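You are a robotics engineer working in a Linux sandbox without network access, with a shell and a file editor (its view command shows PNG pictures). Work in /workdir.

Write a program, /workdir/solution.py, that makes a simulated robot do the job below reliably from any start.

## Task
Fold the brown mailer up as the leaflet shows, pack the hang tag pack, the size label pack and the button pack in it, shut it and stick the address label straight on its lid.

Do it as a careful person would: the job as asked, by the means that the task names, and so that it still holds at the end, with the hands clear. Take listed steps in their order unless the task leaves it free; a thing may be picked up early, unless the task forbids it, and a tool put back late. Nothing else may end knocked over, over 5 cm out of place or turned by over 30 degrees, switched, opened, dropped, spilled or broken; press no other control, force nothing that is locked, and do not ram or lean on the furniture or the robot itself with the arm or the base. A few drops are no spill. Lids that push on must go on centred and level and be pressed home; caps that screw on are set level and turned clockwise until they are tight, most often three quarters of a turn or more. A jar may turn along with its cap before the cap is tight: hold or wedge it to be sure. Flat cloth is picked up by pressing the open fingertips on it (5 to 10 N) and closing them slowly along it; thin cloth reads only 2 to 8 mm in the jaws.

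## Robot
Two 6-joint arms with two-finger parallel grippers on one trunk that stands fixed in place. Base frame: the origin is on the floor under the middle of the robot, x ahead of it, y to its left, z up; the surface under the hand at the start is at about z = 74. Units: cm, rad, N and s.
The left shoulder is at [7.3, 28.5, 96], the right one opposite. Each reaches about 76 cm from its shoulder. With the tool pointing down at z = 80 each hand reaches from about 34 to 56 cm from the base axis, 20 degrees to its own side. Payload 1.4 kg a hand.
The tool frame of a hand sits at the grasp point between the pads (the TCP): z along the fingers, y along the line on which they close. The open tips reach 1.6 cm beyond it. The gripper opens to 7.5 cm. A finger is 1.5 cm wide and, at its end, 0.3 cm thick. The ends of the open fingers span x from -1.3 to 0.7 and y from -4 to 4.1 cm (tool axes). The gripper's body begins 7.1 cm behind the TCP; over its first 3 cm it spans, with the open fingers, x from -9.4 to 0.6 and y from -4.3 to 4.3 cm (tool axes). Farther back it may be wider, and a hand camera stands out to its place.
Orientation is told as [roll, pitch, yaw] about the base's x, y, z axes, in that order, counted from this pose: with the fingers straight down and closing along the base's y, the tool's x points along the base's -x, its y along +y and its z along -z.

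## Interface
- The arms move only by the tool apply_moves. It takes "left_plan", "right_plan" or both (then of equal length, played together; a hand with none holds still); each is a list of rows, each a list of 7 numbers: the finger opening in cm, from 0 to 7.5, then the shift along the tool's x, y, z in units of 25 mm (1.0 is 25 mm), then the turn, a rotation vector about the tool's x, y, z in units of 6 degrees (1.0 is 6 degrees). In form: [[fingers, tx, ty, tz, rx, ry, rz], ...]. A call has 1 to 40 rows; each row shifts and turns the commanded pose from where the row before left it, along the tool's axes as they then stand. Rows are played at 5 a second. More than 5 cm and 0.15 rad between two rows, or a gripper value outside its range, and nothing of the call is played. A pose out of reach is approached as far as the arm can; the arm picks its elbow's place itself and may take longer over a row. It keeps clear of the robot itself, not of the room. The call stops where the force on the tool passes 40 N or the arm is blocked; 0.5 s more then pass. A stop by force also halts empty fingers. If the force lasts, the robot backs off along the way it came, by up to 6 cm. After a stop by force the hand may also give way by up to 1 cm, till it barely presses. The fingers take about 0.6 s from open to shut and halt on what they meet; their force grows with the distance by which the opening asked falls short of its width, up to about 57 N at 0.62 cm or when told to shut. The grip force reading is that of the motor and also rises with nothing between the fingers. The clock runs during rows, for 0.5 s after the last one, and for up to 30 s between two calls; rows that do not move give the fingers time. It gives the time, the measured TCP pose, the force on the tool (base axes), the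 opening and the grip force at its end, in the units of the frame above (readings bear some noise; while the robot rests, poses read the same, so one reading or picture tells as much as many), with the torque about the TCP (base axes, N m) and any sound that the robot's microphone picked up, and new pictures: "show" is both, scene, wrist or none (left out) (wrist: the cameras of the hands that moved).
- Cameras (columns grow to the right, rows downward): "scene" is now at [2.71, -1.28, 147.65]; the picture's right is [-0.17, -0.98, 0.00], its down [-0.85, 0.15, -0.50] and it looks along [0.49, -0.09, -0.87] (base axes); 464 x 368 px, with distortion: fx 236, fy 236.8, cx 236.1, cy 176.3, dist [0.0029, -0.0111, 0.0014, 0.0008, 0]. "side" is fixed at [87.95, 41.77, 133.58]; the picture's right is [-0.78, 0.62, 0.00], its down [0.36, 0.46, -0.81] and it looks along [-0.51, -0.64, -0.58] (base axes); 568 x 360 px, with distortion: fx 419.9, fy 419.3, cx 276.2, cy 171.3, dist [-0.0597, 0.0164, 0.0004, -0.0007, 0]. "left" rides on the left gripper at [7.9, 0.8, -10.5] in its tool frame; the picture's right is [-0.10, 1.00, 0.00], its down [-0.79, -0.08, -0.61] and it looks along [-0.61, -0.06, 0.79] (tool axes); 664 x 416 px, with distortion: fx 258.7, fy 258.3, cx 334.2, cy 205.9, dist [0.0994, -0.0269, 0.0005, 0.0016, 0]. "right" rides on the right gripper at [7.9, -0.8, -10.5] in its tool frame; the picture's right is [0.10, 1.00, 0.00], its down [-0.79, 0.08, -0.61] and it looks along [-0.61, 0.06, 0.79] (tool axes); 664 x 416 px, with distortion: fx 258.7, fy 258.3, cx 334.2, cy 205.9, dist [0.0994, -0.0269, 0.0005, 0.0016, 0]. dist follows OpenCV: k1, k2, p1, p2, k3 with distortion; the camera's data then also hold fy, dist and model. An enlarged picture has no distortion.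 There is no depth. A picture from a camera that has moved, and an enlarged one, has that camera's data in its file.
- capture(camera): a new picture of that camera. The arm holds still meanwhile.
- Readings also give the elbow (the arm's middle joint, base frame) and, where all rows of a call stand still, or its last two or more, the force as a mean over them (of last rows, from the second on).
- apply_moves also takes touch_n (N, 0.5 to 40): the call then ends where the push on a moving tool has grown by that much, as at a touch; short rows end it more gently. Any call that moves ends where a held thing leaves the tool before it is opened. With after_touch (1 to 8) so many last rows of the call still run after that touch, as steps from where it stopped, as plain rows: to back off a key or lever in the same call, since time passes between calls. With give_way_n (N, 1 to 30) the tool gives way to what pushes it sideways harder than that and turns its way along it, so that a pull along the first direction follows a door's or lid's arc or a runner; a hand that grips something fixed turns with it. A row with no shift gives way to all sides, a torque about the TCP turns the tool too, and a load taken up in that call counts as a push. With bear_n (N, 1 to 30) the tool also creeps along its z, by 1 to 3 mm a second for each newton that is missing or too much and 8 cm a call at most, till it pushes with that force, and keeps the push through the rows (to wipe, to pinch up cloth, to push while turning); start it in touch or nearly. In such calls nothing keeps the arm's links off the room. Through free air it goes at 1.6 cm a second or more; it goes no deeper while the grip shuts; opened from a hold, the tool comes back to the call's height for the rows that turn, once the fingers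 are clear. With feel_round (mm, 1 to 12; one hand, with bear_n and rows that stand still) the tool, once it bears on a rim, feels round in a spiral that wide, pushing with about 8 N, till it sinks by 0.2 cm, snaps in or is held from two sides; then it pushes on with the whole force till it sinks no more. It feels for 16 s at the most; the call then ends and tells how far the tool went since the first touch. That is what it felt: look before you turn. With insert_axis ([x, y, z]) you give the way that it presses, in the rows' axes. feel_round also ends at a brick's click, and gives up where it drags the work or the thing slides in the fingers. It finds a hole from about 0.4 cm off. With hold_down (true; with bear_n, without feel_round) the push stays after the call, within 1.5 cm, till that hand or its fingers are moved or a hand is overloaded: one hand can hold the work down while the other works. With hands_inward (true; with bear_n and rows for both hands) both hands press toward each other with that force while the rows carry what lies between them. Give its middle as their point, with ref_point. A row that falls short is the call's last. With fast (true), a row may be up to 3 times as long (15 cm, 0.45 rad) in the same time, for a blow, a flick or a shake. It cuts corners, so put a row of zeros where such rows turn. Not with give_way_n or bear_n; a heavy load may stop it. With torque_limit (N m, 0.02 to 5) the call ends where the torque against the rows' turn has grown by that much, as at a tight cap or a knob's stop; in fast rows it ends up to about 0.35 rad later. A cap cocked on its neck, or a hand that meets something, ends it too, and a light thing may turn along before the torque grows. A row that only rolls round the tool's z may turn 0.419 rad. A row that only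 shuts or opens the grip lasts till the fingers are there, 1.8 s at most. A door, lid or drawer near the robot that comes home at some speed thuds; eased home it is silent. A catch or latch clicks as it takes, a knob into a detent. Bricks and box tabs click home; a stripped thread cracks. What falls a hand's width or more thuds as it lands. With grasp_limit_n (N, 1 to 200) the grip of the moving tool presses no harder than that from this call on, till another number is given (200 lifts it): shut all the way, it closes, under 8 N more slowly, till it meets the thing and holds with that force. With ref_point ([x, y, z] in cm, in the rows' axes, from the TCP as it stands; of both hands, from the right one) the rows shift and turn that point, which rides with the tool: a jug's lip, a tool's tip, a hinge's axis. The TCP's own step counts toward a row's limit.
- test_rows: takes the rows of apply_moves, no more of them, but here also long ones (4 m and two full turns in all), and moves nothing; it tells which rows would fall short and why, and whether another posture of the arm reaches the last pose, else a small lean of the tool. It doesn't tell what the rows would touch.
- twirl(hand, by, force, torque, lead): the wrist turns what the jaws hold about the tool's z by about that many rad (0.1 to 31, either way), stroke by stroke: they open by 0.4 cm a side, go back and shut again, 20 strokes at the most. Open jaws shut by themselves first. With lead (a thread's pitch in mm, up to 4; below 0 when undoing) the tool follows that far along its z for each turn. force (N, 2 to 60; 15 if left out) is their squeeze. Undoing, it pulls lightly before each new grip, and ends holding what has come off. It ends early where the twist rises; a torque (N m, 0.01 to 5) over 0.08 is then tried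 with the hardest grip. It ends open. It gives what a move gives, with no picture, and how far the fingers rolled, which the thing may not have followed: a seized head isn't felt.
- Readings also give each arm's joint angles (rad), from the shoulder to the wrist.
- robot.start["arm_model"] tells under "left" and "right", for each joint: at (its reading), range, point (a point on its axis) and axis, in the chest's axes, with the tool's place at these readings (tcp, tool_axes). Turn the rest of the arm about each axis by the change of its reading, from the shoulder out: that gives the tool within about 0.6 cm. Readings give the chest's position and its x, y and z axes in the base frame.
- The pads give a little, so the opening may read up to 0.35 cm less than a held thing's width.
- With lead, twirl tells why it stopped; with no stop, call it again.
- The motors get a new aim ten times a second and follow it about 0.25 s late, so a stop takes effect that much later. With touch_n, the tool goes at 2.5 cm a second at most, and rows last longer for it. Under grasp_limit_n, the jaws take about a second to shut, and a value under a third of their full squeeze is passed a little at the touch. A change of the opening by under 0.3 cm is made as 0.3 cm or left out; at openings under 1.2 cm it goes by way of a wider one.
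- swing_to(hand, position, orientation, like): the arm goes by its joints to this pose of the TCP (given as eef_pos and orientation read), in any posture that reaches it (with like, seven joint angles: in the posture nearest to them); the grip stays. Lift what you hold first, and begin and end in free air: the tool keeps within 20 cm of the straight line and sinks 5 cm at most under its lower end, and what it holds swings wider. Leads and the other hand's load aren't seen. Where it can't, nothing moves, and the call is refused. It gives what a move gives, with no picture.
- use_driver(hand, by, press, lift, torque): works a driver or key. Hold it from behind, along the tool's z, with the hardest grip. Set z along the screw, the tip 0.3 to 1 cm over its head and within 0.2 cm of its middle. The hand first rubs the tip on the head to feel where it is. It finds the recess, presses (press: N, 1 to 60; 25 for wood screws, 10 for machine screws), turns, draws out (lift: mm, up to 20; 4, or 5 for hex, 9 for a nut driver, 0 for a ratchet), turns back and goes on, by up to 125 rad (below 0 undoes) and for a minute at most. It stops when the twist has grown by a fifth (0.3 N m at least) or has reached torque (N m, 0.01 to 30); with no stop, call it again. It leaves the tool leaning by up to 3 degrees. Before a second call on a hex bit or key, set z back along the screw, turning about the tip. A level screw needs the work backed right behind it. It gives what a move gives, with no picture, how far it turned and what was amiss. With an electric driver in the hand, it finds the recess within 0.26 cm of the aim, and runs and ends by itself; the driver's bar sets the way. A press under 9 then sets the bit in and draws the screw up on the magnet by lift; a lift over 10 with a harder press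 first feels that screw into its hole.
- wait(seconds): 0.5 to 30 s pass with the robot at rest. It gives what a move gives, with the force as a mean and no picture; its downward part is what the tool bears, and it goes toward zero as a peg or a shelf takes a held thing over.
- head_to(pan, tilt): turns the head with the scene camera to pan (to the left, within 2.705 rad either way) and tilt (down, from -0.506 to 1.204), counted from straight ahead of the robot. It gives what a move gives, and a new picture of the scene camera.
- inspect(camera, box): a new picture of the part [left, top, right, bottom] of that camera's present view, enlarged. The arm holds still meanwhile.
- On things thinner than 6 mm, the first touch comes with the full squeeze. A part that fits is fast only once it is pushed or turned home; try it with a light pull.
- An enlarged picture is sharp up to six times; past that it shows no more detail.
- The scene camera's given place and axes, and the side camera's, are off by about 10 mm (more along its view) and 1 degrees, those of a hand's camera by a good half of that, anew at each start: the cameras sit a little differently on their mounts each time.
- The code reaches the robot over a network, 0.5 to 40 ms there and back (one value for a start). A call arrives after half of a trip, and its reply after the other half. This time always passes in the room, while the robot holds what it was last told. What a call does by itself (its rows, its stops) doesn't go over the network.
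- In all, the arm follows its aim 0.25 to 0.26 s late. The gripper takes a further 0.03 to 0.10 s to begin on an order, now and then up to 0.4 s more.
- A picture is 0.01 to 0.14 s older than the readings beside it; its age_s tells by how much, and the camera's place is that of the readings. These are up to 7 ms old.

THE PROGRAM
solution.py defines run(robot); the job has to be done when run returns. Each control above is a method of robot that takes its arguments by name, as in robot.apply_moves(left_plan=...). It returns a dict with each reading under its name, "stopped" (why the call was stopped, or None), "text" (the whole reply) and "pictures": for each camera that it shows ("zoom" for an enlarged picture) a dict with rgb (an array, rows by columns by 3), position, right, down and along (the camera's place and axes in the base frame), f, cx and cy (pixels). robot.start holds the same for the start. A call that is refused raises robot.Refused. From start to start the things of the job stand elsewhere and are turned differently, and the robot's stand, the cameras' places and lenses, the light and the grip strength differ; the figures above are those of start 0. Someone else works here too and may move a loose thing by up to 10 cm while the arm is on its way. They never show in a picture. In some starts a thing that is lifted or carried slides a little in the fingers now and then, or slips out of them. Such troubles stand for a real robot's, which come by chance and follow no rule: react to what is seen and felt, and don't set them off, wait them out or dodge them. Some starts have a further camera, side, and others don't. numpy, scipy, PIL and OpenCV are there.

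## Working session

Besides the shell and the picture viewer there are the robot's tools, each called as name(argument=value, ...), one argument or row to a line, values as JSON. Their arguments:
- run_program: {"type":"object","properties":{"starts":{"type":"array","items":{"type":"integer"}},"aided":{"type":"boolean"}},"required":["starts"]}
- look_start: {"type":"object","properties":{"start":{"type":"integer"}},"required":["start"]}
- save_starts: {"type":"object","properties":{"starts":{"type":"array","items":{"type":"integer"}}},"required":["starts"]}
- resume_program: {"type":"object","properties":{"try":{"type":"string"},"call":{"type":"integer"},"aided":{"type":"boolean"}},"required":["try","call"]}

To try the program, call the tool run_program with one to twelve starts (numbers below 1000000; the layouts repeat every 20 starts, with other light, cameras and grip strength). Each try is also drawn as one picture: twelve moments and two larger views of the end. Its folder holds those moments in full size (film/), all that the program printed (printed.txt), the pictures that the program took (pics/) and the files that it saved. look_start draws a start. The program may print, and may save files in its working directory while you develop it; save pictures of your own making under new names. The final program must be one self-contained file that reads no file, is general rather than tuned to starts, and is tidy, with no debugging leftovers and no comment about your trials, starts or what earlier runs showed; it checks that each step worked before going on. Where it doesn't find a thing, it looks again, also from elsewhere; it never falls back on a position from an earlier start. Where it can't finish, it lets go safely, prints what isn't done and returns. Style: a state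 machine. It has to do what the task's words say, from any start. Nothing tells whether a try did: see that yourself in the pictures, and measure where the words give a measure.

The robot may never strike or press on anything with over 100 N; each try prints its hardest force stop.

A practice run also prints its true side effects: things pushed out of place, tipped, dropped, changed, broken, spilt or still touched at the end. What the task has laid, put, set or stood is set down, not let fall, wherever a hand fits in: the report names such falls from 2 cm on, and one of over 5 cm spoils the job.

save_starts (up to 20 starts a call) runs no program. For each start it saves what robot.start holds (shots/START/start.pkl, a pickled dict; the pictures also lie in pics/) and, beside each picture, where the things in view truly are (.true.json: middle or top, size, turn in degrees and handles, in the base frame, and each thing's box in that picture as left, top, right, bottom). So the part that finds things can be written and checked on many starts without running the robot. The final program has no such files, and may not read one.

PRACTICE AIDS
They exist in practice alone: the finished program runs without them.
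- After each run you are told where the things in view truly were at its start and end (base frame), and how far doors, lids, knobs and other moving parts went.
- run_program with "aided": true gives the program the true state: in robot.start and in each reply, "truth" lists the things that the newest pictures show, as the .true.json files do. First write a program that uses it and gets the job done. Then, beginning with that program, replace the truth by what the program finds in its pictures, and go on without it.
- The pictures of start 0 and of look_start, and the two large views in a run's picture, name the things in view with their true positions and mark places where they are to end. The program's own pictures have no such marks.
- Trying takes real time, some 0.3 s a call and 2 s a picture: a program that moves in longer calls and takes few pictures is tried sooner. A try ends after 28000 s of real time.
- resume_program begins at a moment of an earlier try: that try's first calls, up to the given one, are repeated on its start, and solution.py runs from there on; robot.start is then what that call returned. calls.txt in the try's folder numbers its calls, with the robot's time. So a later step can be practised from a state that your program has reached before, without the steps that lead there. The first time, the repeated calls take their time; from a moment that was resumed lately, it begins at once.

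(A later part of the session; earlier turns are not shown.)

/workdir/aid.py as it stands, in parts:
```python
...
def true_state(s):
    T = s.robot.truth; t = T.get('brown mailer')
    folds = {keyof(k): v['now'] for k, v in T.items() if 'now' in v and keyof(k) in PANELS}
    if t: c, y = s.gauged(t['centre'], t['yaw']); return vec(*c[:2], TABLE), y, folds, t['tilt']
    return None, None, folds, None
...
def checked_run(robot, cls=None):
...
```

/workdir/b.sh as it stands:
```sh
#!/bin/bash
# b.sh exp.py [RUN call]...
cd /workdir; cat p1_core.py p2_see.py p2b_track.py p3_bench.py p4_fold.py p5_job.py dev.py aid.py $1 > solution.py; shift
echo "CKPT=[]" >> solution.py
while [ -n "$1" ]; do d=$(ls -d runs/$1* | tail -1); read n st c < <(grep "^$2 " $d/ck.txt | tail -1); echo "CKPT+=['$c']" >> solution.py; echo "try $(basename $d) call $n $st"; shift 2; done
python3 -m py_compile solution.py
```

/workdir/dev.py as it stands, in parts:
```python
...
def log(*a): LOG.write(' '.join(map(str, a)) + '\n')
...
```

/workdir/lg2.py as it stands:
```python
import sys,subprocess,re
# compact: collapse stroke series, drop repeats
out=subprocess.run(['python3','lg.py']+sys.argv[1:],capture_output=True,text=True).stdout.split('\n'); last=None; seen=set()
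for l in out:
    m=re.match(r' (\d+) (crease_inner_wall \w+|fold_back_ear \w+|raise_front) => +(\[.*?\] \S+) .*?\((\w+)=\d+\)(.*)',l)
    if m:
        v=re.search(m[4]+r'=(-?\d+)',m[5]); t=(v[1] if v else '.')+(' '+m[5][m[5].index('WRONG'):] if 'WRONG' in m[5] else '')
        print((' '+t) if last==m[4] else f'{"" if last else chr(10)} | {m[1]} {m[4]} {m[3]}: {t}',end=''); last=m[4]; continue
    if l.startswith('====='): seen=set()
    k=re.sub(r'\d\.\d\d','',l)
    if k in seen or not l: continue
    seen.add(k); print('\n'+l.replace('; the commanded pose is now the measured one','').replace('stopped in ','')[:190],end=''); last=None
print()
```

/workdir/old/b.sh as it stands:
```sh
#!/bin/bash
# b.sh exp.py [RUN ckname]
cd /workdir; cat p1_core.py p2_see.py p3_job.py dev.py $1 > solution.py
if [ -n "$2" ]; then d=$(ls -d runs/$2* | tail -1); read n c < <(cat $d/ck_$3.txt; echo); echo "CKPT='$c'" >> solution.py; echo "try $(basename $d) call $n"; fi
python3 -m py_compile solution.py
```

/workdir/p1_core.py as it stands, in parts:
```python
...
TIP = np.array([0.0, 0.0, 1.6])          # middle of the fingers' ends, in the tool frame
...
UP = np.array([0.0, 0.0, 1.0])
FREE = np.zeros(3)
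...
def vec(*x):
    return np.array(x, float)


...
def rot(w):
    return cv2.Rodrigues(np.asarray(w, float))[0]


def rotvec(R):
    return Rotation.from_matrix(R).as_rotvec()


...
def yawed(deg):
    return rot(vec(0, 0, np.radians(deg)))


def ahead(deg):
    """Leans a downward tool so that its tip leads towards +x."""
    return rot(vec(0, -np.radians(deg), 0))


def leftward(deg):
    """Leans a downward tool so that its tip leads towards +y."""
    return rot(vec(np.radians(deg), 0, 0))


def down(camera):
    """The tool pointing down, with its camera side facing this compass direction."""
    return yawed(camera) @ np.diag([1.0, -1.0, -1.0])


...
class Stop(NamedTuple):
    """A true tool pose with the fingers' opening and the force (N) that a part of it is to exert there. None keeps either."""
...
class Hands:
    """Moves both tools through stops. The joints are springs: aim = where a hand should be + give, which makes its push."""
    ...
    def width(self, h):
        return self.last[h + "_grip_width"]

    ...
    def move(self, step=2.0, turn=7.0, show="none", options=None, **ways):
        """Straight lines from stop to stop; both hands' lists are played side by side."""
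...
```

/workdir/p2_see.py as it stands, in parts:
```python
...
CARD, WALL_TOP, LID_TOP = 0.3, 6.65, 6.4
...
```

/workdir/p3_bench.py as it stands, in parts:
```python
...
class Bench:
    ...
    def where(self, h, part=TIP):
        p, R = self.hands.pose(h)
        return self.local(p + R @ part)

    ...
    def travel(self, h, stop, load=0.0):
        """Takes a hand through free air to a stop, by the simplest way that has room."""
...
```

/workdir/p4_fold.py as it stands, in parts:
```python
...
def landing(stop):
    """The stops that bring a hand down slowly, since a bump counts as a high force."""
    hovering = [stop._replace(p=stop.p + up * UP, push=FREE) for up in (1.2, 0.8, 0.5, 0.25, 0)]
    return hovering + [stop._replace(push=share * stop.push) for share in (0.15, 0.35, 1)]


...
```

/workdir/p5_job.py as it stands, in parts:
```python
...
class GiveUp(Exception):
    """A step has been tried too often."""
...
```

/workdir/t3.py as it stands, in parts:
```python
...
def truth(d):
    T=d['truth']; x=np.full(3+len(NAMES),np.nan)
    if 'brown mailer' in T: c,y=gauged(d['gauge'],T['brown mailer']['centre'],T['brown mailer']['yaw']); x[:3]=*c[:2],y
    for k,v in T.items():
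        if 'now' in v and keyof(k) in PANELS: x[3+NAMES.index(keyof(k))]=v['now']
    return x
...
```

```bash
cd /workdir && for r in 107 108 109 110 111; do for d in runs/${r}_*; do echo == $d; cut -c1-220 $d/log.txt | tail -n 24; done; done
```

```text
== runs/107_start102
  TR 553 p27,0 ro=90.4 rt=60.3 ri=119.3 box [39.9 -4.1] -3 0 | r g=0.86 gf=30 tip=[ 2.24 -8.62  1.36] f=[  3.  -2. -20.] read=[ 2.  2. 27.]
        tips [ 2.  -8.2  1.1] [ 2.  -9.1  1.1] palm [-3.8 -8.7  6.3] holder [2.7 7.9 2.8]
  TR 555 p27,1.3 ro=89.7 rt=66.7 ri=108.8 box [39.9 -4.1] -3 0 | r g=1.29 gf=0 tip=[ 2.34 -8.53  1.38] f=[  3.  -2. -22.] read=[-0.  1. 28.]
        tips [ 2.1 -7.9  1.2] [ 2.1 -9.2  1.2] palm [-3.8 -8.6  6.2] holder [2.7 8.  2.8]
  TR 557 p10,1.3 ro=89.6 rt=70.0 ri=105.7 box [39.9 -4.1] -3 0 | r g=1.29 gf=0 tip=[ 3.   -8.16  2.21] f=[  2.  -0. -11.] read=[-2.  1. 16.]
        tips [ 2.8 -7.5  2. ] [ 2.8 -8.8  2. ] palm [-3.3 -8.3  6.8] holder [2.7 8.  2.8]
  TR 559 p10,0 ro=90.0 rt=69.8 ri=110.2 box [39.9 -4.1] -3 0 | r g=0.89 gf=21 tip=[ 3.01 -8.27  2.25] f=[ 2. -0. -9.] read=[-1. -1. 14.]
        tips [ 2.8 -7.8  2. ] [ 2.8 -8.7  2. ] palm [-3.3 -8.4  6.9] holder [2.7 8.  2.8]
  TR 561 p29,0 ro=89.9 rt=70.2 ri=109.9 box [39.9 -4.1] -3 0 | r g=0.86 gf=35 tip=[ 2.32 -8.62  1.46] f=[  3.  -2. -22.] read=[ 2.  2. 30.]
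        tips [ 2.1 -8.2  1.2] [ 2.1 -9.   1.2] palm [-3.9 -8.7  6.2] holder [2.7 8.  2.8]
  TR 563 p29,1.3 ro=89.7 rt=70.1 ri=108.5 box [39.9 -4.1] -3 0 | r g=1.25 gf=0 tip=[ 2.37 -8.47  1.49] f=[  4.  -2. -23.] read=[ 0.  2. 29.]
        tips [ 2.2 -7.8  1.3] [ 2.2 -9.1  1.3] palm [-3.9 -8.6  6.2] holder [2.7 8.  2.8]
  TR 565 p10,1.3 ro=89.8 rt=69.7 ri=108.8 box [39.9 -4.1] -3 0 | r g=1.25 gf=0 tip=[ 3.09 -8.12  2.39] f=[  2.  -0. -11.] read=[ 0.  0. 13.]
        tips [ 2.9 -7.5  2.2] [ 2.9 -8.7  2.1] palm [-3.3 -8.3  6.9] holder [2.7 8.  2.8]
  TR 567 p10,0 ro=90.0 rt=70.1 ri=109.9 box [39.9 -4.1] -3 0 | r g=0.89 gf=23 tip=[ 3.09 -8.23  2.43] f=[ 2. -0. -9.] read=[ 2.  1. 11.]
        tips [ 2.9 -7.8  2.2] [ 2.9 -8.7  2.2] palm [-3.3 -8.4  6.9] holder [2.7 8.  2.8]
  TR 569 p32,0 ro=89.9 rt=70.9 ri=109.2 box [39.9 -4.1] -3 0 | r g=0.89 gf=22 tip=[ 2.42 -8.59  1.56] f=[  2.  -2. -23.] read=[ 2.  2. 31.]
        tips [ 2.2 -8.1  1.3] [ 2.2 -9.   1.3] palm [-3.9 -8.8  6.2] holder [2.7 8.  2.8]
  TR 571 p32,1.3 ro=89.7 rt=70.3 ri=108.2 box [39.9 -4.1] -2 0 | r g=1.25 gf=0 tip=[ 2.45 -8.43  1.62] f=[  4.  -2. -26.] read=[-0.  0. 34.]
        tips [ 2.2 -7.8  1.4] [ 2.3 -9.1  1.4] palm [-3.9 -8.7  6.2] holder [2.7 8.  2.8]
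  LOOK 578 t=840 [39.8 -4.1] -4  | pred ro=90 ri=95 | front=82 back=88 lfe=84 lbe=95 lo=42 li=32 rfe=84 rbe=86 ro=51 rt=39 ri=73 | share 0.72 WRONG lbe=88/95
PRINT Gave up exp. Not done: locking the side walls; packing the packs; folding the lid's wings; shutting the lid; sticking the label on; pressing the label down
label in box frame [ 4.69 32.43  7.5 ] -14.0 0
END SIDE_WALLS 578 839.9
== runs/108_start102
RESUME 506 763.9 763.9
- 506 hold_back_up
  LOOK 527 t=793 [39.7 -4. ] -3  | pred back=86 | front=79 back=88 lfe=84 lbe=94 lo=42 li=32 rfe=85 rbe=85 ro=41 ri=34 | share 0.77 WRONG lbe=86/94
PRINT While locking the side walls: the right hand was held back on its way
PRINT Gave up trouble. Not done: locking the side walls; packing the packs; folding the lid's wings; shutting the lid; sticking the label on; pressing the label down
label in box frame [ 5.26 32.35  7.5 ] -15.0 0
END SIDE_WALLS 529 795.0
== runs/109_start102
  TR 546 push 3 front=92.4 box [40.2 -4.3] -1 0 | r g=0.00 gf=38 tip=[-6.01 -6.09  5.94] f=[ 3.  1. -2.] read=[-3. -0. -1.]
  TR 548 rest 0 front=82.2 box [40.2 -4.3] -1 0 | r g=0.00 gf=38 tip=[-9.59 -5.97  5.62] f=[ 0.  0. -0.] read=[ 1.  0. -0.]
  TR 550 push 3 front=92.4 box [40.2 -4.3] -1 0 | r g=0.00 gf=37 tip=[-5.95 -5.91  5.97] f=[ 2.  1. -2.] read=[-1. -1.  0.]
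  TR 553 rest 20 front=82.2 box [40.2 -4.3] -1 0 | r g=0.00 gf=38 tip=[-9.61 -5.97  5.64] f=[ 0.  1. -1.] read=[ 1. -1.  0.]
  LOOK 559 t=865 [40.3 -4.3] -1  | pred front=79 | front=82 back=88 lfe=84 lbe=92 lo=42 li=32 rfe=85 rbe=85 ro=40 ri=34 | share 0.73
  TR 566 r88 ro=90.4 rt=12.3 ri=95.3 front=? box [40.2 -4.3] -1 0 | r g=6.01 gf=0 tip=[ 2.85 -6.75  4.79] f=[-0. -0. -2.] read=[ 0. -1.  1.]
   STOP 567 stopped in row 8 (right hand): the held thing left the tool; the commanded pose is now the measured one
  TR 571 r172 ro=90.4 rt=49.2 ri=122.7 front=? box [40.2 -4.4] -2 0 | r g=1.45 gf=3 tip=[ 2.58 -8.08  2.76] f=[ 1.  1. -2.] read=[ 1. -1.  1.]
   STOP 572 stopped in row 2 (right hand): the held thing left the tool; the commanded pose is now the measured one
  TR 576 a ro=90.1 rt=60.0 ri=116.5 front=? box [40.2 -4.5] -1 0 | r g=1.22 gf=1 tip=[ 2.48 -8.44  1.91] f=[  4.  -0. -12.] read=[-3. -0. 16.]
  TR 580 p24,1.3 ro=89.8 rt=67.4 ri=109.6 front=? box [40.2 -4.5] -1 0 | r g=1.22 gf=1 tip=[ 2.06 -8.64  1.52] f=[  3.  -1. -20.] read=[-1. -0. 25.]
  TR 584 p10,1.3 ro=89.8 rt=68.5 ri=108.4 front=? box [40.2 -4.5] -1 0 | r g=1.22 gf=1 tip=[ 2.55 -8.45  1.94] f=[ 1. -0. -9.] read=[-1.  0. 14.]
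  TR 588 p10,0 ro=90.1 rt=69.3 ri=110.8 front=? box [40.2 -4.5] -1 0 | r g=0.89 gf=23 tip=[ 2.54 -8.53  1.95] f=[ 2. -0. -9.] read=[-2. -1. 12.]
  TR 592 p27,0 ro=90.0 rt=69.6 ri=110.5 front=? box [40.2 -4.5] -1 0 | r g=0.89 gf=23 tip=[ 1.96 -8.87  1.31] f=[  3.  -2. -21.] read=[-0.  0. 24.]
  TR 596 p27,1.3 ro=89.8 rt=70.0 ri=108.8 front=? box [40.2 -4.5] -1 0 | r g=1.25 gf=0 tip=[ 1.93 -8.75  1.17] f=[  3.  -2. -21.] read=[ 1.  3. 27.]
  TR 600 p10,1.3 ro=89.8 rt=69.7 ri=109.0 front=? box [40.2 -4.5] -1 0 | r g=1.29 gf=0 tip=[ 2.6  -8.35  1.95] f=[  3.  -0. -11.] read=[-2.  0. 16.]
  TR 604 p10,0 ro=90.3 rt=69.9 ri=110.1 front=? box [40.2 -4.5] -1 0 | r g=0.86 gf=32 tip=[ 2.64 -8.52  2.03] f=[ 2. -0. -9.] read=[-2. -1. 12.]
  TR 608 p29,0 ro=90.0 rt=70.4 ri=109.7 front=? box [40.2 -4.5] -1 0 | r g=0.86 gf=31 tip=[ 1.88 -8.78  1.19] f=[  3.  -2. -22.] read=[ 1. -1. 30.]
   SOUND 609 heard: click, click
  TR 612 p29,1.3 ro=89.6 rt=81.1 ri=98.8 front=? box [40.2 -4.5] -1 0 | r g=1.25 gf=0 tip=[ 1.97 -8.63  1.22] f=[  3.  -2. -23.] read=[ 0.  1. 28.]
  LOOK 619 t=904 [40.4 -4.7] -1  | pred ro=90 ri=95 | front=88 back=88 tuck=-2 lfe=84 lbe=92 lo=42 li=32 rfe=90 rbe=90 ro=90 rt=82 ri=98 | share 0.71
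PRINT Gave up exp. Not done: locking the side walls; packing the packs; folding the lid's wings; shutting the lid; sticking the label on; pressing the label down
label in box frame [ 5.87 32.52  7.5 ] -17.0 0
END SIDE_WALLS 619 903.5
== runs/110_start102
RESUME 506 763.9 763.9
- 506 hold_back_up
  LOOK 527 t=793 [39.8 -4.1] -4  | pred back=86 | front=79 back=88 lfe=84 lbe=95 lo=42 li=32 rfe=85 rbe=85 ro=41 ri=34 | share 0.77 WRONG lbe=86/95
  TR 537 r88 ro=90.4 rt=12.4 ri=95.9 box [39.8 -4.1] -4 0 | r g=6.01 gf=0 tip=[ 2.77 -6.85  4.78] f=[ 1.  1. -3.] read=[-1. -1.  0.]
   STOP 538 stopped in row 8 (right hand): the held thing left the tool; the commanded pose is now the measured one
  TR 540 r172 ro=90.3 rt=46.9 ri=122.6 box [40.  -4.1] -4 1 | r g=1.62 gf=6 tip=[ 2.76 -8.04  2.95] f=[ 1.  1. -3.] read=[-1. -2.  2.]
   STOP 541 stopped in row 3 (right hand): the held thing left the tool; the commanded pose is now the measured one
  TR 543 a ro=90.4 rt=51.8 ri=121.9 box [39.9 -4.2] -4 0 | r g=1.35 gf=4 tip=[ 2.86 -8.3   2.55] f=[  6.  -0. -15.] read=[-2. -2.  5.]
  TR 545 p20,1.3,200 ro=90.4 rt=51.8 ri=122.1 box [39.9 -4.2] -4 0 | r g=1.35 gf=4 tip=[ 2.6  -8.37  2.08] f=[  2.  -2. -14.] read=[1. 1. 7.]
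  TR 547 p24,1.3,200 ro=90.3 rt=53.0 ri=121.3 box [39.9 -4.2] -4 0 | r g=1.32 gf=2 tip=[ 2.5  -8.36  1.98] f=[  4.  -1. -20.] read=[ 1.  1. 12.]
  TR 549 p10,0,25 ro=90.4 rt=57.6 ri=121.8 box [39.9 -4.2] -4 0 | r g=0.82 gf=36 tip=[ 2.63 -8.55  2.16] f=[  2.   0. -10.] read=[ 2.  1. -0.]
  TR 551 p10,0,5 ro=90.4 rt=58.0 ri=121.5 box [39.8 -4.3] -4 0 | r g=0.82 gf=36 tip=[ 2.56 -8.69  2.18] f=[ 2. -0. -9.] read=[ 0.  1. -0.]
  TR 553 p24,0,5 ro=90.4 rt=58.5 ri=121.0 box [39.7 -4.3] -4 0 | r g=0.82 gf=36 tip=[ 2.36 -8.79  1.96] f=[  3.  -2. -19.] read=[ 3.  2. 11.]
  TR 555 p29,0,5 ro=90.4 rt=58.7 ri=120.8 box [39.7 -4.3] -4 0 | r g=0.82 gf=36 tip=[ 2.14 -8.91  1.77] f=[  5.  -1. -24.] read=[ 1.  2. 17.]
  TR 557 p33,0,5 ro=90.4 rt=59.0 ri=120.5 box [39.7 -4.4] -4 0 | r g=0.82 gf=36 tip=[ 1.97 -8.99  1.63] f=[  6.  -2. -28.] read=[ 2.  2. 22.]
  TR 559 p33,0,3 ro=90.4 rt=59.3 ri=120.3 box [39.7 -4.4] -4 0 | r g=0.82 gf=36 tip=[ 1.96 -8.98  1.64] f=[  6.  -2. -28.] read=[ 2.  2. 23.]
  TR 561 p33,0,1 ro=90.4 rt=59.5 ri=120.1 box [39.7 -4.4] -4 0 | r g=0.82 gf=36 tip=[ 1.96 -8.98  1.64] f=[  6.  -1. -28.] read=[ 2.  2. 22.]
  TR 563 p33,1.3,1 ro=89.8 rt=63.1 ri=111.8 box [39.7 -4.4] -4 0 | r g=1.35 gf=0 tip=[ 1.94 -8.79  1.65] f=[  6.  -2. -28.] read=[ 1.  3. 19.]
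  TR 565 p33,1.3,200 ro=89.8 rt=64.6 ri=110.3 box [39.7 -4.4] -4 0 | r g=1.35 gf=0 tip=[ 1.95 -8.78  1.65] f=[  5.  -2. -28.] read=[ 2.  2. 20.]
  LOOK 572 t=839 [39.9 -5.6] -0 TILT 1 | pred ro=90 ri=95 | front=82 back=88 lid=-2 tuck=-2 lfe=83 lbe=90 lo=42 li=32 rfe=84 rbe=86 ro=54 rt=4 ri=99 | share 0.72
PRINT Gave up exp. Not done: locking the side walls; packing the packs; folding the lid's wings; shutting the lid; sticking the label on; pressing the label down
label in box frame [ 6.23 33.74  7.5 ] -17.0 0
END SIDE_WALLS 572 838.8
== runs/111_start102
RESUME 506 763.9 763.9
- 506 hold_back_up
  LOOK 527 t=793 [39.8 -4. ] -3  | pred back=86 | front=79 back=88 lfe=84 lbe=94 lo=42 li=32 rfe=85 rbe=85 ro=41 ri=34 | share 0.78 WRONG lbe=86/94
   STOP 532 stopped in row 8 (right hand): the held thing left the tool; the commanded pose is now the measured one
   STOP 533 stopped in row 1 (left hand): the arm was blocked (arm near the other arm); the commanded pose is now the measured one
PRINT While locking the side walls: stopped in row 1 (left hand): the arm was blocked (arm near the other arm); the commanded pose is now the measured one
PRINT Gave up trouble. Not done: locking the side walls; packing the packs; folding the lid's wings; shutting the lid; sticking the label on; pressing the label down
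label in box frame [ 5.16 32.34  7.5 ] -15.0 0
END SIDE_WALLS 533 804.7
```

```bash
cd /workdir && cp x.py x_roll.py && cat > xp.py <<'E'
def run(robot):
    H = Hands(robot)
    def at(p, R, part=TIP): return vec(40, -4.3, 74 + 6) + vec(*p) - R @ part
    L0 = ahead(43) @ down(180); R0 = ahead(46) @ down(180)
    H.move(right=Stop(at((2.7, -20, 12), R0), R0, 1.3), left=Stop(at((2.7, 16, 12), L0), L0, 0))
    H.move(right=Stop(at((2.7, -20, 2), R0), R0, 1.3), left=Stop(at((2.7, 16, 2), L0), L0, 0))
    def row(a, b, g): return np.r_[g, a[1].T @ (b[0] - a[0]) / 2.5, np.degrees(rotvec(a[1].T @ b[1])) / 6].tolist()
    def margin(L, R, dl=(0, 0, 0)):
        l = (at(vec(2.9, 8.3, 2.9) + dl, L), L); rs = [(at((2.7, -8.45 - 8 + 0.5 * k, 1.9), R), R) for k in range(34)]
        lp = [row(H.sent['left'], l, 0)] + [[0] * 7] * 33
        rp = [row(a, b, 1.3) for a, b in zip([H.sent['right']] + rs, rs)]
        t = robot.test_rows(left_plan=lp, right_plan=rp)['text']
        m = re.findall(r'\(row (\d+): ([^;]*);', t)
        return min([(8 - 0.5 * (int(k) - 1)) * -1 for k, w in m]) if m else 99, '' if all('other arm' in w for k, w in m) else t[:80]
    for pitch in (13, 23, 33, 43, 53, 63):
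        print('holder pitch', pitch, [margin(yawed(yw) @ leftward(r) @ ahead(pitch) @ down(180), R0) for r, yw in ((2.5, 0), (0, 0), (-5, 0), (0, -10), (0, 10))])
    for rp in (30, 38, 54):
        print('right pitch', rp, [margin(L0, leftward(r) @ ahead(rp) @ down(180)) for r in (0, 5)])
    for du in (-2, -1, 1, 2): print('du', du, margin(L0, R0, (du, 0, 0)), 'dz', margin(L0, R0, (0, 0, du)))
E
cat p1_core.py xp.py > solution.py
```

```text
(no output)
```

run_program(
  starts=[102],
)

```text
start 102: the program ran to its end; ended at 6 s after 46 calls; force stops 0; side effects: none; picture: runs/112_start102/film.png
truly, at the start (base frame, cm): brown mailer middle [25.5, -2.3, 74.1], turned -96.0 degrees; hang tag pack middle [39.0, -32.9, 74.8], turned 47.0 degrees; brown mailer inside top [25.9, -2.3, 74.3], turned -96.0 degrees; size label pack middle [52.4, -30.7, 74.8], turned -74.0 degrees; button pack middle [24.0, -33.9, 74.8], turned -62.0 degrees; address label middle [46.4, 27.2, 81.5], turned -109.0 degrees; brown mailer left outer wall middle [26.8, 9.6, 74.1], turned to -0.0 degrees (shut 90.0, open 0.0); brown mailer back wall middle [34.3, -3.2, 74.1], turned to -0.0 degrees (shut 90.0, open 0.0); brown mailer right inner wall middle [23.6, -21.1, 74.1], turned to 0.0 degrees (shut 90.0, open 0.0); brown mailer right back ear middle [33.0, -14.1, 74.1], turned to 0.0 degrees (shut 90.0, open 0.0); brown mailer left back ear middle [35.3, 7.7, 74.1], turned to 0.0 degrees (shut 90.0, open 0.0); brown mailer right wall top middle [23.9, -17.7, 74.1], turned to 0.0 degrees (shut 90.0, open 0.0); brown mailer left wall top middle [27.2, 13.1, 74.1], turned to 0.0 degrees (shut 90.0, open 0.0); brown mailer front wall middle [16.8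, -1.4, 74.1], turned to 0.0 degrees (shut 90.0, open 0.0); brown mailer right outer wall middle [24.3, -14.2, 74.1], turned to -0.0 degrees (shut 90.0, open 0.0); brown mailer left front ear middle [18.1, 9.5, 74.1], turned to -0.0 degrees (shut 90.0, open 0.0)
truly, at the end (base frame, cm): brown mailer middle [25.5, -2.3, 74.1], turned -96.0 degrees; hang tag pack middle [39.0, -32.9, 74.8], turned 47.0 degrees; brown mailer inside top [25.9, -2.3, 74.3], turned -96.0 degrees; size label pack middle [52.4, -30.7, 74.8], turned -74.0 degrees; button pack middle [24.0, -33.9, 74.8], turned -62.0 degrees; address label middle [46.4, 27.2, 81.5], turned -109.0 degrees; brown mailer left lid wing middle [44.0, 5.9, 74.1], turned to 0.0 degrees (shut 90.0, open 0.0); brown mailer left back ear middle [35.3, 7.7, 74.1], turned to 0.0 degrees (shut 90.0, open 0.0); brown mailer right lid wing middle [41.9, -14.1, 74.1], turned to 0.0 degrees (shut 90.0, open 0.0); brown mailer right back ear middle [33.0, -14.1, 74.1], turned to 0.0 degrees (shut 90.0, open 0.0); label feeder middle [50.4, 25.8, 77.7], turned -109.0 degrees; brown mailer left wall top middle [27.2, 13.1, 74.1], turned to 0.0 degrees (shut 90.0, open 0.0); brown mailer left inner wall middle [27.5, 16.5, 74.1], turned to 0.0 degrees (shut 90.0, open 0.0); brown mailer left outer wall middle [26.8, 9.6, 74.1], turned to -0.0 degrees (shut 90.0, open 0.0); brown mailer lid middle [42.9, -4.1, 74.1], turned to -0.0 degrees (shut 90.0, open 0.0); brown mailer back wall middle [34.3, -3.2, 74.1], turned to -0.0 degrees (shut 90.0, open 0.0)
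truly, parts that move: brown mailer left outer wall turns from 90 (shut) to 0 (open) degrees: -0 at the start, -0 to -0 on the way, -0 at the end; brown mailer back wall turns from 90 (shut) to 0 (open) degrees: -0 at the start, -0 to -0 on the way, -0 at the end; brown mailer right inner wall turns from 90 (shut) to 0 (open) degrees: 0 at the start, 0 to 0 on the way, 0 at the end; brown mailer right back ear turns from 90 (shut) to 0 (open) degrees: 0 at the start, 0 to 0 on the way, 0 at the end; brown mailer left back ear turns from 90 (shut) to 0 (open) degrees: 0 at the start, 0 to 0 on the way, 0 at the end; brown mailer right wall top turns from 90 (shut) to 0 (open) degrees: 0 at the start, 0 to 0 on the way, 0 at the end; brown mailer left wall top turns from 90 (shut) to 0 (open) degrees: 0 at the start, 0 to 0 on the way, 0 at the end; brown mailer front wall turns from 90 (shut) to 0 (open) degrees: 0 at the start, 0 to 0 on the way, 0 at the end
holder pitch 13 [(99, ''), (99, ''), (99, ''), (99, ''), (99, '')]
holder pitch 23 [(6.5, ''), (7.5, ''), (99, ''), (8.0, ''), (7.0, '')]
holder pitch 33 [(4.5, ''), (5.5, ''), (7.0, ''), (7.0, ''), (4.0, '')]
holder pitch 43 [(2.5, ''), (3.0, ''), (5.0, ''), (5.5, ''), (1.0, '')]
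holder pitch 53 [(3.5, ''), (4.0, ''), (5.0, ''), (6.0, ''), (2.0, '')]
holder pitch 63 [(6.0, ''), (6.5, ''), (7.5, ''), (99, ''), (3.5, '')]
right pitch 30 [(5.0, ''), (6.5, '')]
right pitch 38 [(3.5, ''), (5.0, '')]
right pitch 54 [(5.0, ''), (6.5, '')]
du -2 (3.0, '') dz (3.0, '')
du -1 (2.5, '') dz (3.0, '')
du 1 (4.0, '') dz (4.0, '')
du 2 (4.5, '') dz (4.5, '')
```

```bash
cd /workdir
ls runs/104_start109 | head -30; sed -n 100,112p runs/104_start109/calls.txt | cut -c1-400; python3 lg2.py 104 | cut -c1-260 | grep -v '^ *$' | grep -E '=====|\| [0-9]+ (ri|li|front|rbe|lbe)' 
```

```text
calls.txt
ck.txt
d0144_look.pkl
d0157_look.pkl
d0170_look.pkl
d0183_look.pkl
d0196_look.pkl
d0209_look.pkl
d0222_look.pkl
d0235_look.pkl
d0248_look.pkl
d0261_look.pkl
d0274_look.pkl
d0287_look.pkl
d0300_look.pkl
film
film.png
log.txt
pics
printed.txt
solution.py
100 118.9 s apply_moves
101 120.0 s apply_moves
102 121.8 s apply_moves
103 122.5 s swing_to
104 123.5 s head_to
105 123.6 s inspect
106 124.6 s head_to
107 124.7 s inspect
108 125.8 s head_to
109 125.8 s inspect
110 130.2 s apply_moves
111 130.9 s swing_to
112 131.7 s apply_moves
===== 104_start100
 | 109 ri [36. -4.5] -2: 22 40 | 135 li [36. -4.5] -2: . . 6 25 36 | 200 rbe [35.9 -4.8] -2: 6 26 67 82 86 | 263 lbe [35.7 -4.9] -2: 23 43 76 84 | 313 front [35.7 -4.9] -2: . 4 13 28 67
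===== 104_start102
 | 141 ri [35.4 -3.8] 1: . 23 41 | 180 li [35.3 -3.1] 1: . 3 25 38 | 232 rbe [35.1 -3.1] 1: 18 37 74 82 | 282 lbe [35. -3.2] 1: 6 33 71 85 | 332 rbe [35. -3.5] 0: 86 | 344 front [35. -3.5] 0: . . 8 27 68
===== 104_start107
 | 175 ri [36.7 -3.5] 0: 2 24 40 | 214 li [36.7 -3.3] 0: . 15 30 | 253 rbe [36.8 -4.4] 1: 8 34 71 82 | 303 lbe [36.7 -5.1] 1: 30 68
 | 379 rbe [36.6 -5.3] 0: 86 | 393 lbe [36.5 -7.1] -2: 73
 | 474 front [36.2 -4.2] -1: 11 26 45 65
===== 104_start109
 | 144 ri [36.6 -3.3] 2: . . . 10 30 | 209 li [36.4 -2.6] 2: . . . . . . .
===== 104_start111
 | 206 ri [36.1 -3.7] 1: 23 35 | 232 li [36.1 -3.4] 1: . 11
 | 280 li [36.1 -4.1] 2: 26 | 295 rbe [36. -3.6] 2: 18 38 72 81 85 | 357 lbe [36. -4.3] 2: 29 40 74 83 | 407 front [36.1 -4.2] 1: 3 10 25
===== 104_start113
 | 163 ri [35. -3.4] 0: 6 25 38 | 202 li [35.1 -2.7] 1: . 6 24 37 | 254 rbe [35.1 -3.5] 1: 6 31 72 82 | 305 lbe [35. -2.6] 1: 7 32 | 331 rbe [35. -3.7] 1: 86 | 343 lbe [35. -3.5] 1: 67
 | 376 lbe [35. -3.5] 1: 82 | 390 front [35. -3.5] 1: -2 5 8 23 65
===== 104_start114
 | 122 ri [36.4 -3.9] -0: 7 28 37 | 161 li [36.2 -3.3] 1: . . 18 32 | 213 rbe [36.2 -4.1] 1: 7 35 70 82 | 263 lbe [36.2 -4.6] 1: 29 71 | 289 rbe [36.2 -4.6] 0: 86 | 301 lbe [36.2 -4.5] 1: 84 | 313 front [36.1 -4.5] 0: 6 21 39 63
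===== 104_start117
 | 160 ri [35.9 -4.3] 0: 2 WRONG ri=9/2 22 58 | 199 li [35.9 -3.9] 0: . . . . 4 22 34 | 290 rbe [35.9 -4.7] 1: 4 21 39 71 82 85 | 365 lbe [35.6 -4.7] 1: . 9 17 37 71 83 | 441 front [35.5 -5.8] -0: 5 8 7 25 64
```

```bash
cd /workdir && sed -n 1,135p p2_see.py
```

```text
# ---------------------------------------------------------------- the mailer's shape

def both_sides(half):
    return half + [(u, -v) for u, v in half[::-1]]


def panel_table():
    """name: (parent, point on the crease, crease axis, outline), all on the flat blank."""
    notch = [(-11.85 + 1.05 * s, 1.05 * c) for c, s in map(cos_sin, (90, 60, 30, 0))]
    corner = [(26.0 + 2.45 * s, 4.8 + 2.45 * c) for c, s in map(cos_sin, (0, 22, 45, 68, 90))]
    panels = {
        "base": (None, (0, 0), (0, 1), both_sides([(-5.67, 8.83), (5.67, 8.83)])),
        "front": ("base", (-5.67, 0), (0, 1), both_sides(notch + [(-11.85, 8.5), (-5.67, 8.5)])),
        "back": ("base", (5.67, 0), (0, -1), both_sides([(5.67, 8.5), (11.97, 8.5)])),
        "lid": ("back", (11.97, 0), (0, -1), both_sides([(11.97, 7.66), (22.9, 7.66)])),
        "tuck": ("lid", (22.95, 0), (0, -1), both_sides([(22.95, 7.25)] + corner)),
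    }
    ear = [(5.98, 8.5), (5.98, 13.4), (6.3, 13.65), (10.15, 13.65), (11.5, 11.3), (11.75, 8.5)]
    inner = [(5.35, 15.81), (5.1, 21.8), (4.05, 21.8), (3.9, 22.1), (2.1, 22.1), (1.9, 21.8)]
    wing = [(12.15, 7.66), (12.4, 8.6), (12.8, 9.6), (13.5, 10.6), (15.0, 12.0), (16.7, 13.0), (20.3, 13.0), (22.25, 7.66)]
    for side, s in SIDE.items():
        for name, parent, crease, outline in (
                ("front ear", "front", 8.5, [(-u, v) for u, v in ear]),
                ("back ear", "back", 8.5, ear),
                ("outer", "base", 8.83, [(-5.8, 8.83), (-5.8, 15.1), (5.8, 15.1), (5.8, 8.83)]),
                ("top", side + " outer", 15.14, [(-5.4, 15.14), (-5.4, 15.81), (5.4, 15.81), (5.4, 15.14)]),
                ("inner", side + " top", 15.81, inner + [(-u, v) for u, v in inner[::-1]]),
                ("wing", "lid", 7.66, wing)):
            panels[f"{side} {name}"] = (parent, (0, s * crease), (s, 0), [(u, s * v) for u, v in outline])
    return panels


PANELS = panel_table()
CARD, WALL_TOP, LID_TOP = 0.3, 6.65, 6.4
GRID, GRID_ORIGIN = 20, vec(22, 30)      # cells per cm, and the base's middle, in maps of the flat blank


def panel_frames(folds):
    """Each panel's turn and shift from the flat blank to where the creases' angles put it."""
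    frames = {"base": (np.eye(3), np.zeros(3))}
    for name, (parent, point, axis, _) in PANELS.items():
        if parent:
            (R, t), pivot = frames[parent], vec(*point, CARD / 2)
            turn = rot(vec(*axis, 0) * np.radians(folds[name]))
            frames[name] = R @ turn, t + R @ (pivot - turn @ pivot)
    return frames


def outline_map():
    """Signed distance from the flat blank's outline, negative inside."""
    inside = np.zeros((60 * GRID, 60 * GRID), np.uint8)
    for *_, outline in PANELS.values():
        cv2.fillPoly(inside, [np.round((np.array(outline) + GRID_ORIGIN) * GRID).astype(np.int32)], 1)
    inside = cv2.morphologyEx(inside, cv2.MORPH_CLOSE, np.ones((7, 7)))
    signed = cv2.distanceTransform(1 - inside, cv2.DIST_L2, 5) - cv2.distanceTransform(inside, cv2.DIST_L2, 5)
    return cv2.GaussianBlur(signed / GRID, (0, 0), 1)


def filled(outline, spacing):
    """Points all over a panel."""
    corners = np.array(outline, np.float32)
    grid = np.mgrid[-12:29:spacing, -22:22.5:spacing].reshape(2, -1).T
    rim = [np.linspace(a, b, int(np.linalg.norm(b - a) / spacing) + 2) for a, b in zip(corners, np.roll(corners, 1, 0))]
    points = np.vstack(rim + [[p] for p in grid if cv2.pointPolygonTest(corners, tuple(p), False) > 0])
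    return np.c_[points, np.full(len(points), CARD / 2)]


OUTLINE = outline_map()
PANEL_POINTS = {name: filled(outline, 1.2) for name, (*_, outline) in PANELS.items()}


# ---------------------------------------------------------------- pictures

CARD_TINT = vec(0.43, 0.19)              # ln(R/B) and ln(R/G), over those of the table


def sample(image, xy):
    flat = xy.reshape(xy.shape[0], -1, 2).astype(np.float32)
    out = cv2.remap(image, flat[..., 0], flat[..., 1], cv2.INTER_LINEAR, borderMode=cv2.BORDER_REPLICATE)
    return out.reshape(xy.shape[:-1] + image.shape[2:])


class View:
    """A picture with its camera's pose, as brightness and tint relative to the table."""

    def __init__(self, picture, white=None):
        self.rgb = picture["rgb"]
        self.size = vec(self.rgb.shape[1], self.rgb.shape[0])
        self.p = vec(*picture["position"])
        self.R = Rotation.from_matrix(np.array([picture["right"], picture["down"], picture["along"]]).T).as_matrix()
        self.focal = vec(picture["f"], picture.get("fy", picture["f"]))
        self.middle = vec(picture["cx"], picture["cy"])
        self.lens = vec(*picture.get("dist", [0] * 5))
        log = np.log(cv2.GaussianBlur(self.rgb.astype(np.float32), (0, 0), 0.8) + 4)
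        self.light = log.mean(-1)
        tint = np.stack([log[..., 0] - log[..., 2], log[..., 0] - log[..., 1]], -1)
        self.white = self.table_tint(tint) if white is None else white
        self.tint = (tint - self.white).astype(np.float32)

    def table_tint(self, tint):
        spots = np.mgrid[30:60:0.5, -40:20:0.5, TABLE:TABLE + 1].reshape(3, -1).T
        pixels = self.pixels(spots[self.shows(spots)])
        light, tint = sample(self.light, pixels), sample(tint, pixels)
        tint = tint[light > np.percentile(light, 60)]
        return np.median(tint[tint[:, 0] < np.percentile(tint[:, 0], 10) + 0.15], 0)

    def pixels(self, points, pose=None):
        p, R = pose or (self.p, self.R)
        d = (points - p) @ R
        depth = np.maximum(d[..., 2], 1e-3)
        x, y = np.clip(d[..., 0] / depth, -1.6, 1.6), np.clip(d[..., 1] / depth, -1.2, 1.2)
        k1, k2, p1, p2, k3 = self.lens
        r = x * x + y * y
        gain = 1 + r * (k1 + r * (k2 + r * k3))
        bent = [x * gain + 2 * p1 * x * y + p2 * (r + 2 * x * x), y * gain + p1 * (r + 2 * y * y) + 2 * p2 * x * y]
        return np.stack(bent, -1) * self.focal + self.middle

    def shows(self, points, border=2):
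        pixels = self.pixels(points)
        return ((pixels > border) & (pixels < self.size - 1 - border)).all(-1) & ((points - self.p) @ self.R[:, 2] > 1)

    def rays(self, pixels):
        """Directions in the camera's own axes."""
        K = np.array([[self.focal[0], 0, self.middle[0]], [0, self.focal[1], self.middle[1]], [0, 0, 1]])
        flat = cv2.undistortPoints(np.asarray(pixels, float).reshape(-1, 1, 2), K, self.lens)[:, 0]
        return np.c_[flat, np.ones(len(flat))]

    def on_level(self, pixels, z):
        d = self.rays(pixels) @ self.R.T
        return self.p + d * ((z - self.p[2]) / np.minimum(d[:, 2], -0.02))[:, None]

    def brown(self):
        off = self.tint - CARD_TINT
        mask = ((off[..., 0] > -0.22) & (off[..., 0] < 0.25) & (abs(off[..., 1] - 0.42 * off[..., 0]) < 0.08)).astype(np.uint8)
```

```bash
cd /workdir && cat > x.py <<'E'
TESTROWS = 0
class X(Checked):
    def do_inner_walls(self):
        F = [('left', 'left inner', (-1, 15.45), ahead(8) @ down(180), (0, 1), 6.3), ('right', 'right inner', (-1, -15.45), ahead(8) @ down(180), (0, -1), 6.3)]
        for f in F:
            self.trial(*f, 'probe', np.arange(-7, 2.1, 1.5), 13, 3, None)
            self.trial(*f, 'slow', np.arange(-5, 1.1, 1), 13, 3, 7)
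            for name, ramp, press, inward, limit in (('now', np.linspace(-3, -1.5, 6), 13, 3, 7), ('long', np.linspace(-5, 0.5, 12), 13, 3, 7),
                     ('hard', np.linspace(-5, 0, 10), 20, 3, 10), ('low', np.linspace(-4.5, -3, 6), 18, 4, 9)):
                self.trial(*f, name, ramp, press, inward, limit)
        raise GiveUp('exp')
    def trial(self, h, flap, crease, R, out, length, name, ramp, force, inward, limit):
        hands, out = self.hands, vec(*out, 0); axis, press = np.cross(out, UP), -force * UP
        def heel(g): return vec(0.6, -np.sign(R[:, 1] @ out) * g / 2, 1.6)
        def stand(lean, g, push=FREE, up=0.0, asked=None): return self.at(foot + up * UP, rot(axis * np.radians(lean)) @ R, asked or g, heel(g), push)
        def footing(): return vec(*self.where(h, heel(hands.width(h)))[:2], CARD)
        def state():
            g = hands.width(h); A = self.where(h, heel(g)); B = self.where(h, heel(g) * (1, -1, 1))
            return f"g{g:.2f} L{np.degrees(np.arcsin((B - A)[2] / g)):.1f} A{(A - crease) @ out:.2f} B{(B - crease) @ out:.2f}"
        crease = vec(*crease, CARD); behind = 0.8; foot = crease - behind * out
        self.travel(h, stand(-4, 7.5, up=3))
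        self.move(h, landing(stand(ramp[0] - 1, 7.5, press - inward * out)) + [stand(ramp[0], 7.5, press - inward * out)] * 2)
        foot = footing(); behind = (crease - foot) @ out; asked = behind + length - 1.8; o = [state()]
        if name == 'probe':
            for a in ramp: self.move(h, [stand(a, 7.5, press - inward * out)]); o.append(f'{a}:' + state().split()[1])
            log('  ', flap, name, *o, 'z', self.where(h, heel(7.5))[2].round(2))
        else:
            if name == 'slow':
                for a in ramp: self.move(h, [stand(a, 7.1, press - inward * out, asked=asked)], options=dict(grasp_limit_n=limit)); o.append(f'| {a}: ' + state())
            else:
                self.move(h, [stand(a, 7.1, press - inward * out, asked=asked) for a in ramp], options=dict(grasp_limit_n=limit)); o.append('| ' + state())
            foot = footing(); g = hands.width(h)
            self.move(h, [stand(a, g, press - 2 * out, asked=asked) for a in (1, 7, 13, 13, 13)], options=dict(grasp_limit_n=limit)); o.append('| ' + state())
            self.robot.truth.clear(); self.robot.capture(camera=h); fo = true_state(self)[2]
            if flap not in fo: self.robot.capture(camera='scene'); fo = true_state(self)[2]
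            log('  ', flap, name, *o, '=>', fo.get(flap))
            foot = footing()
            self.move(h, [stand(13, g, press) for g in np.linspace(hands.width(h), 7.5, 4)[[1, 2, 3, 3]]], options=dict(grasp_limit_n=200))
        foot = footing()
        self.move(h, [stand(5, 7.5), stand(5, 7.5, up=1.5), stand(0, 7.5, up=4)])
        self.robot.truth.clear(); self.robot.capture(camera=h)
        c, y, fo, _ = true_state(self)
        if c is not None: self.centre, self.yaw = c, y
    def free_hands(s): pass
    def recover(s): raise GiveUp('trouble')
def run(robot): checked_run(robot, X)
E
./b.sh x.py
```

```text
(no output)
```

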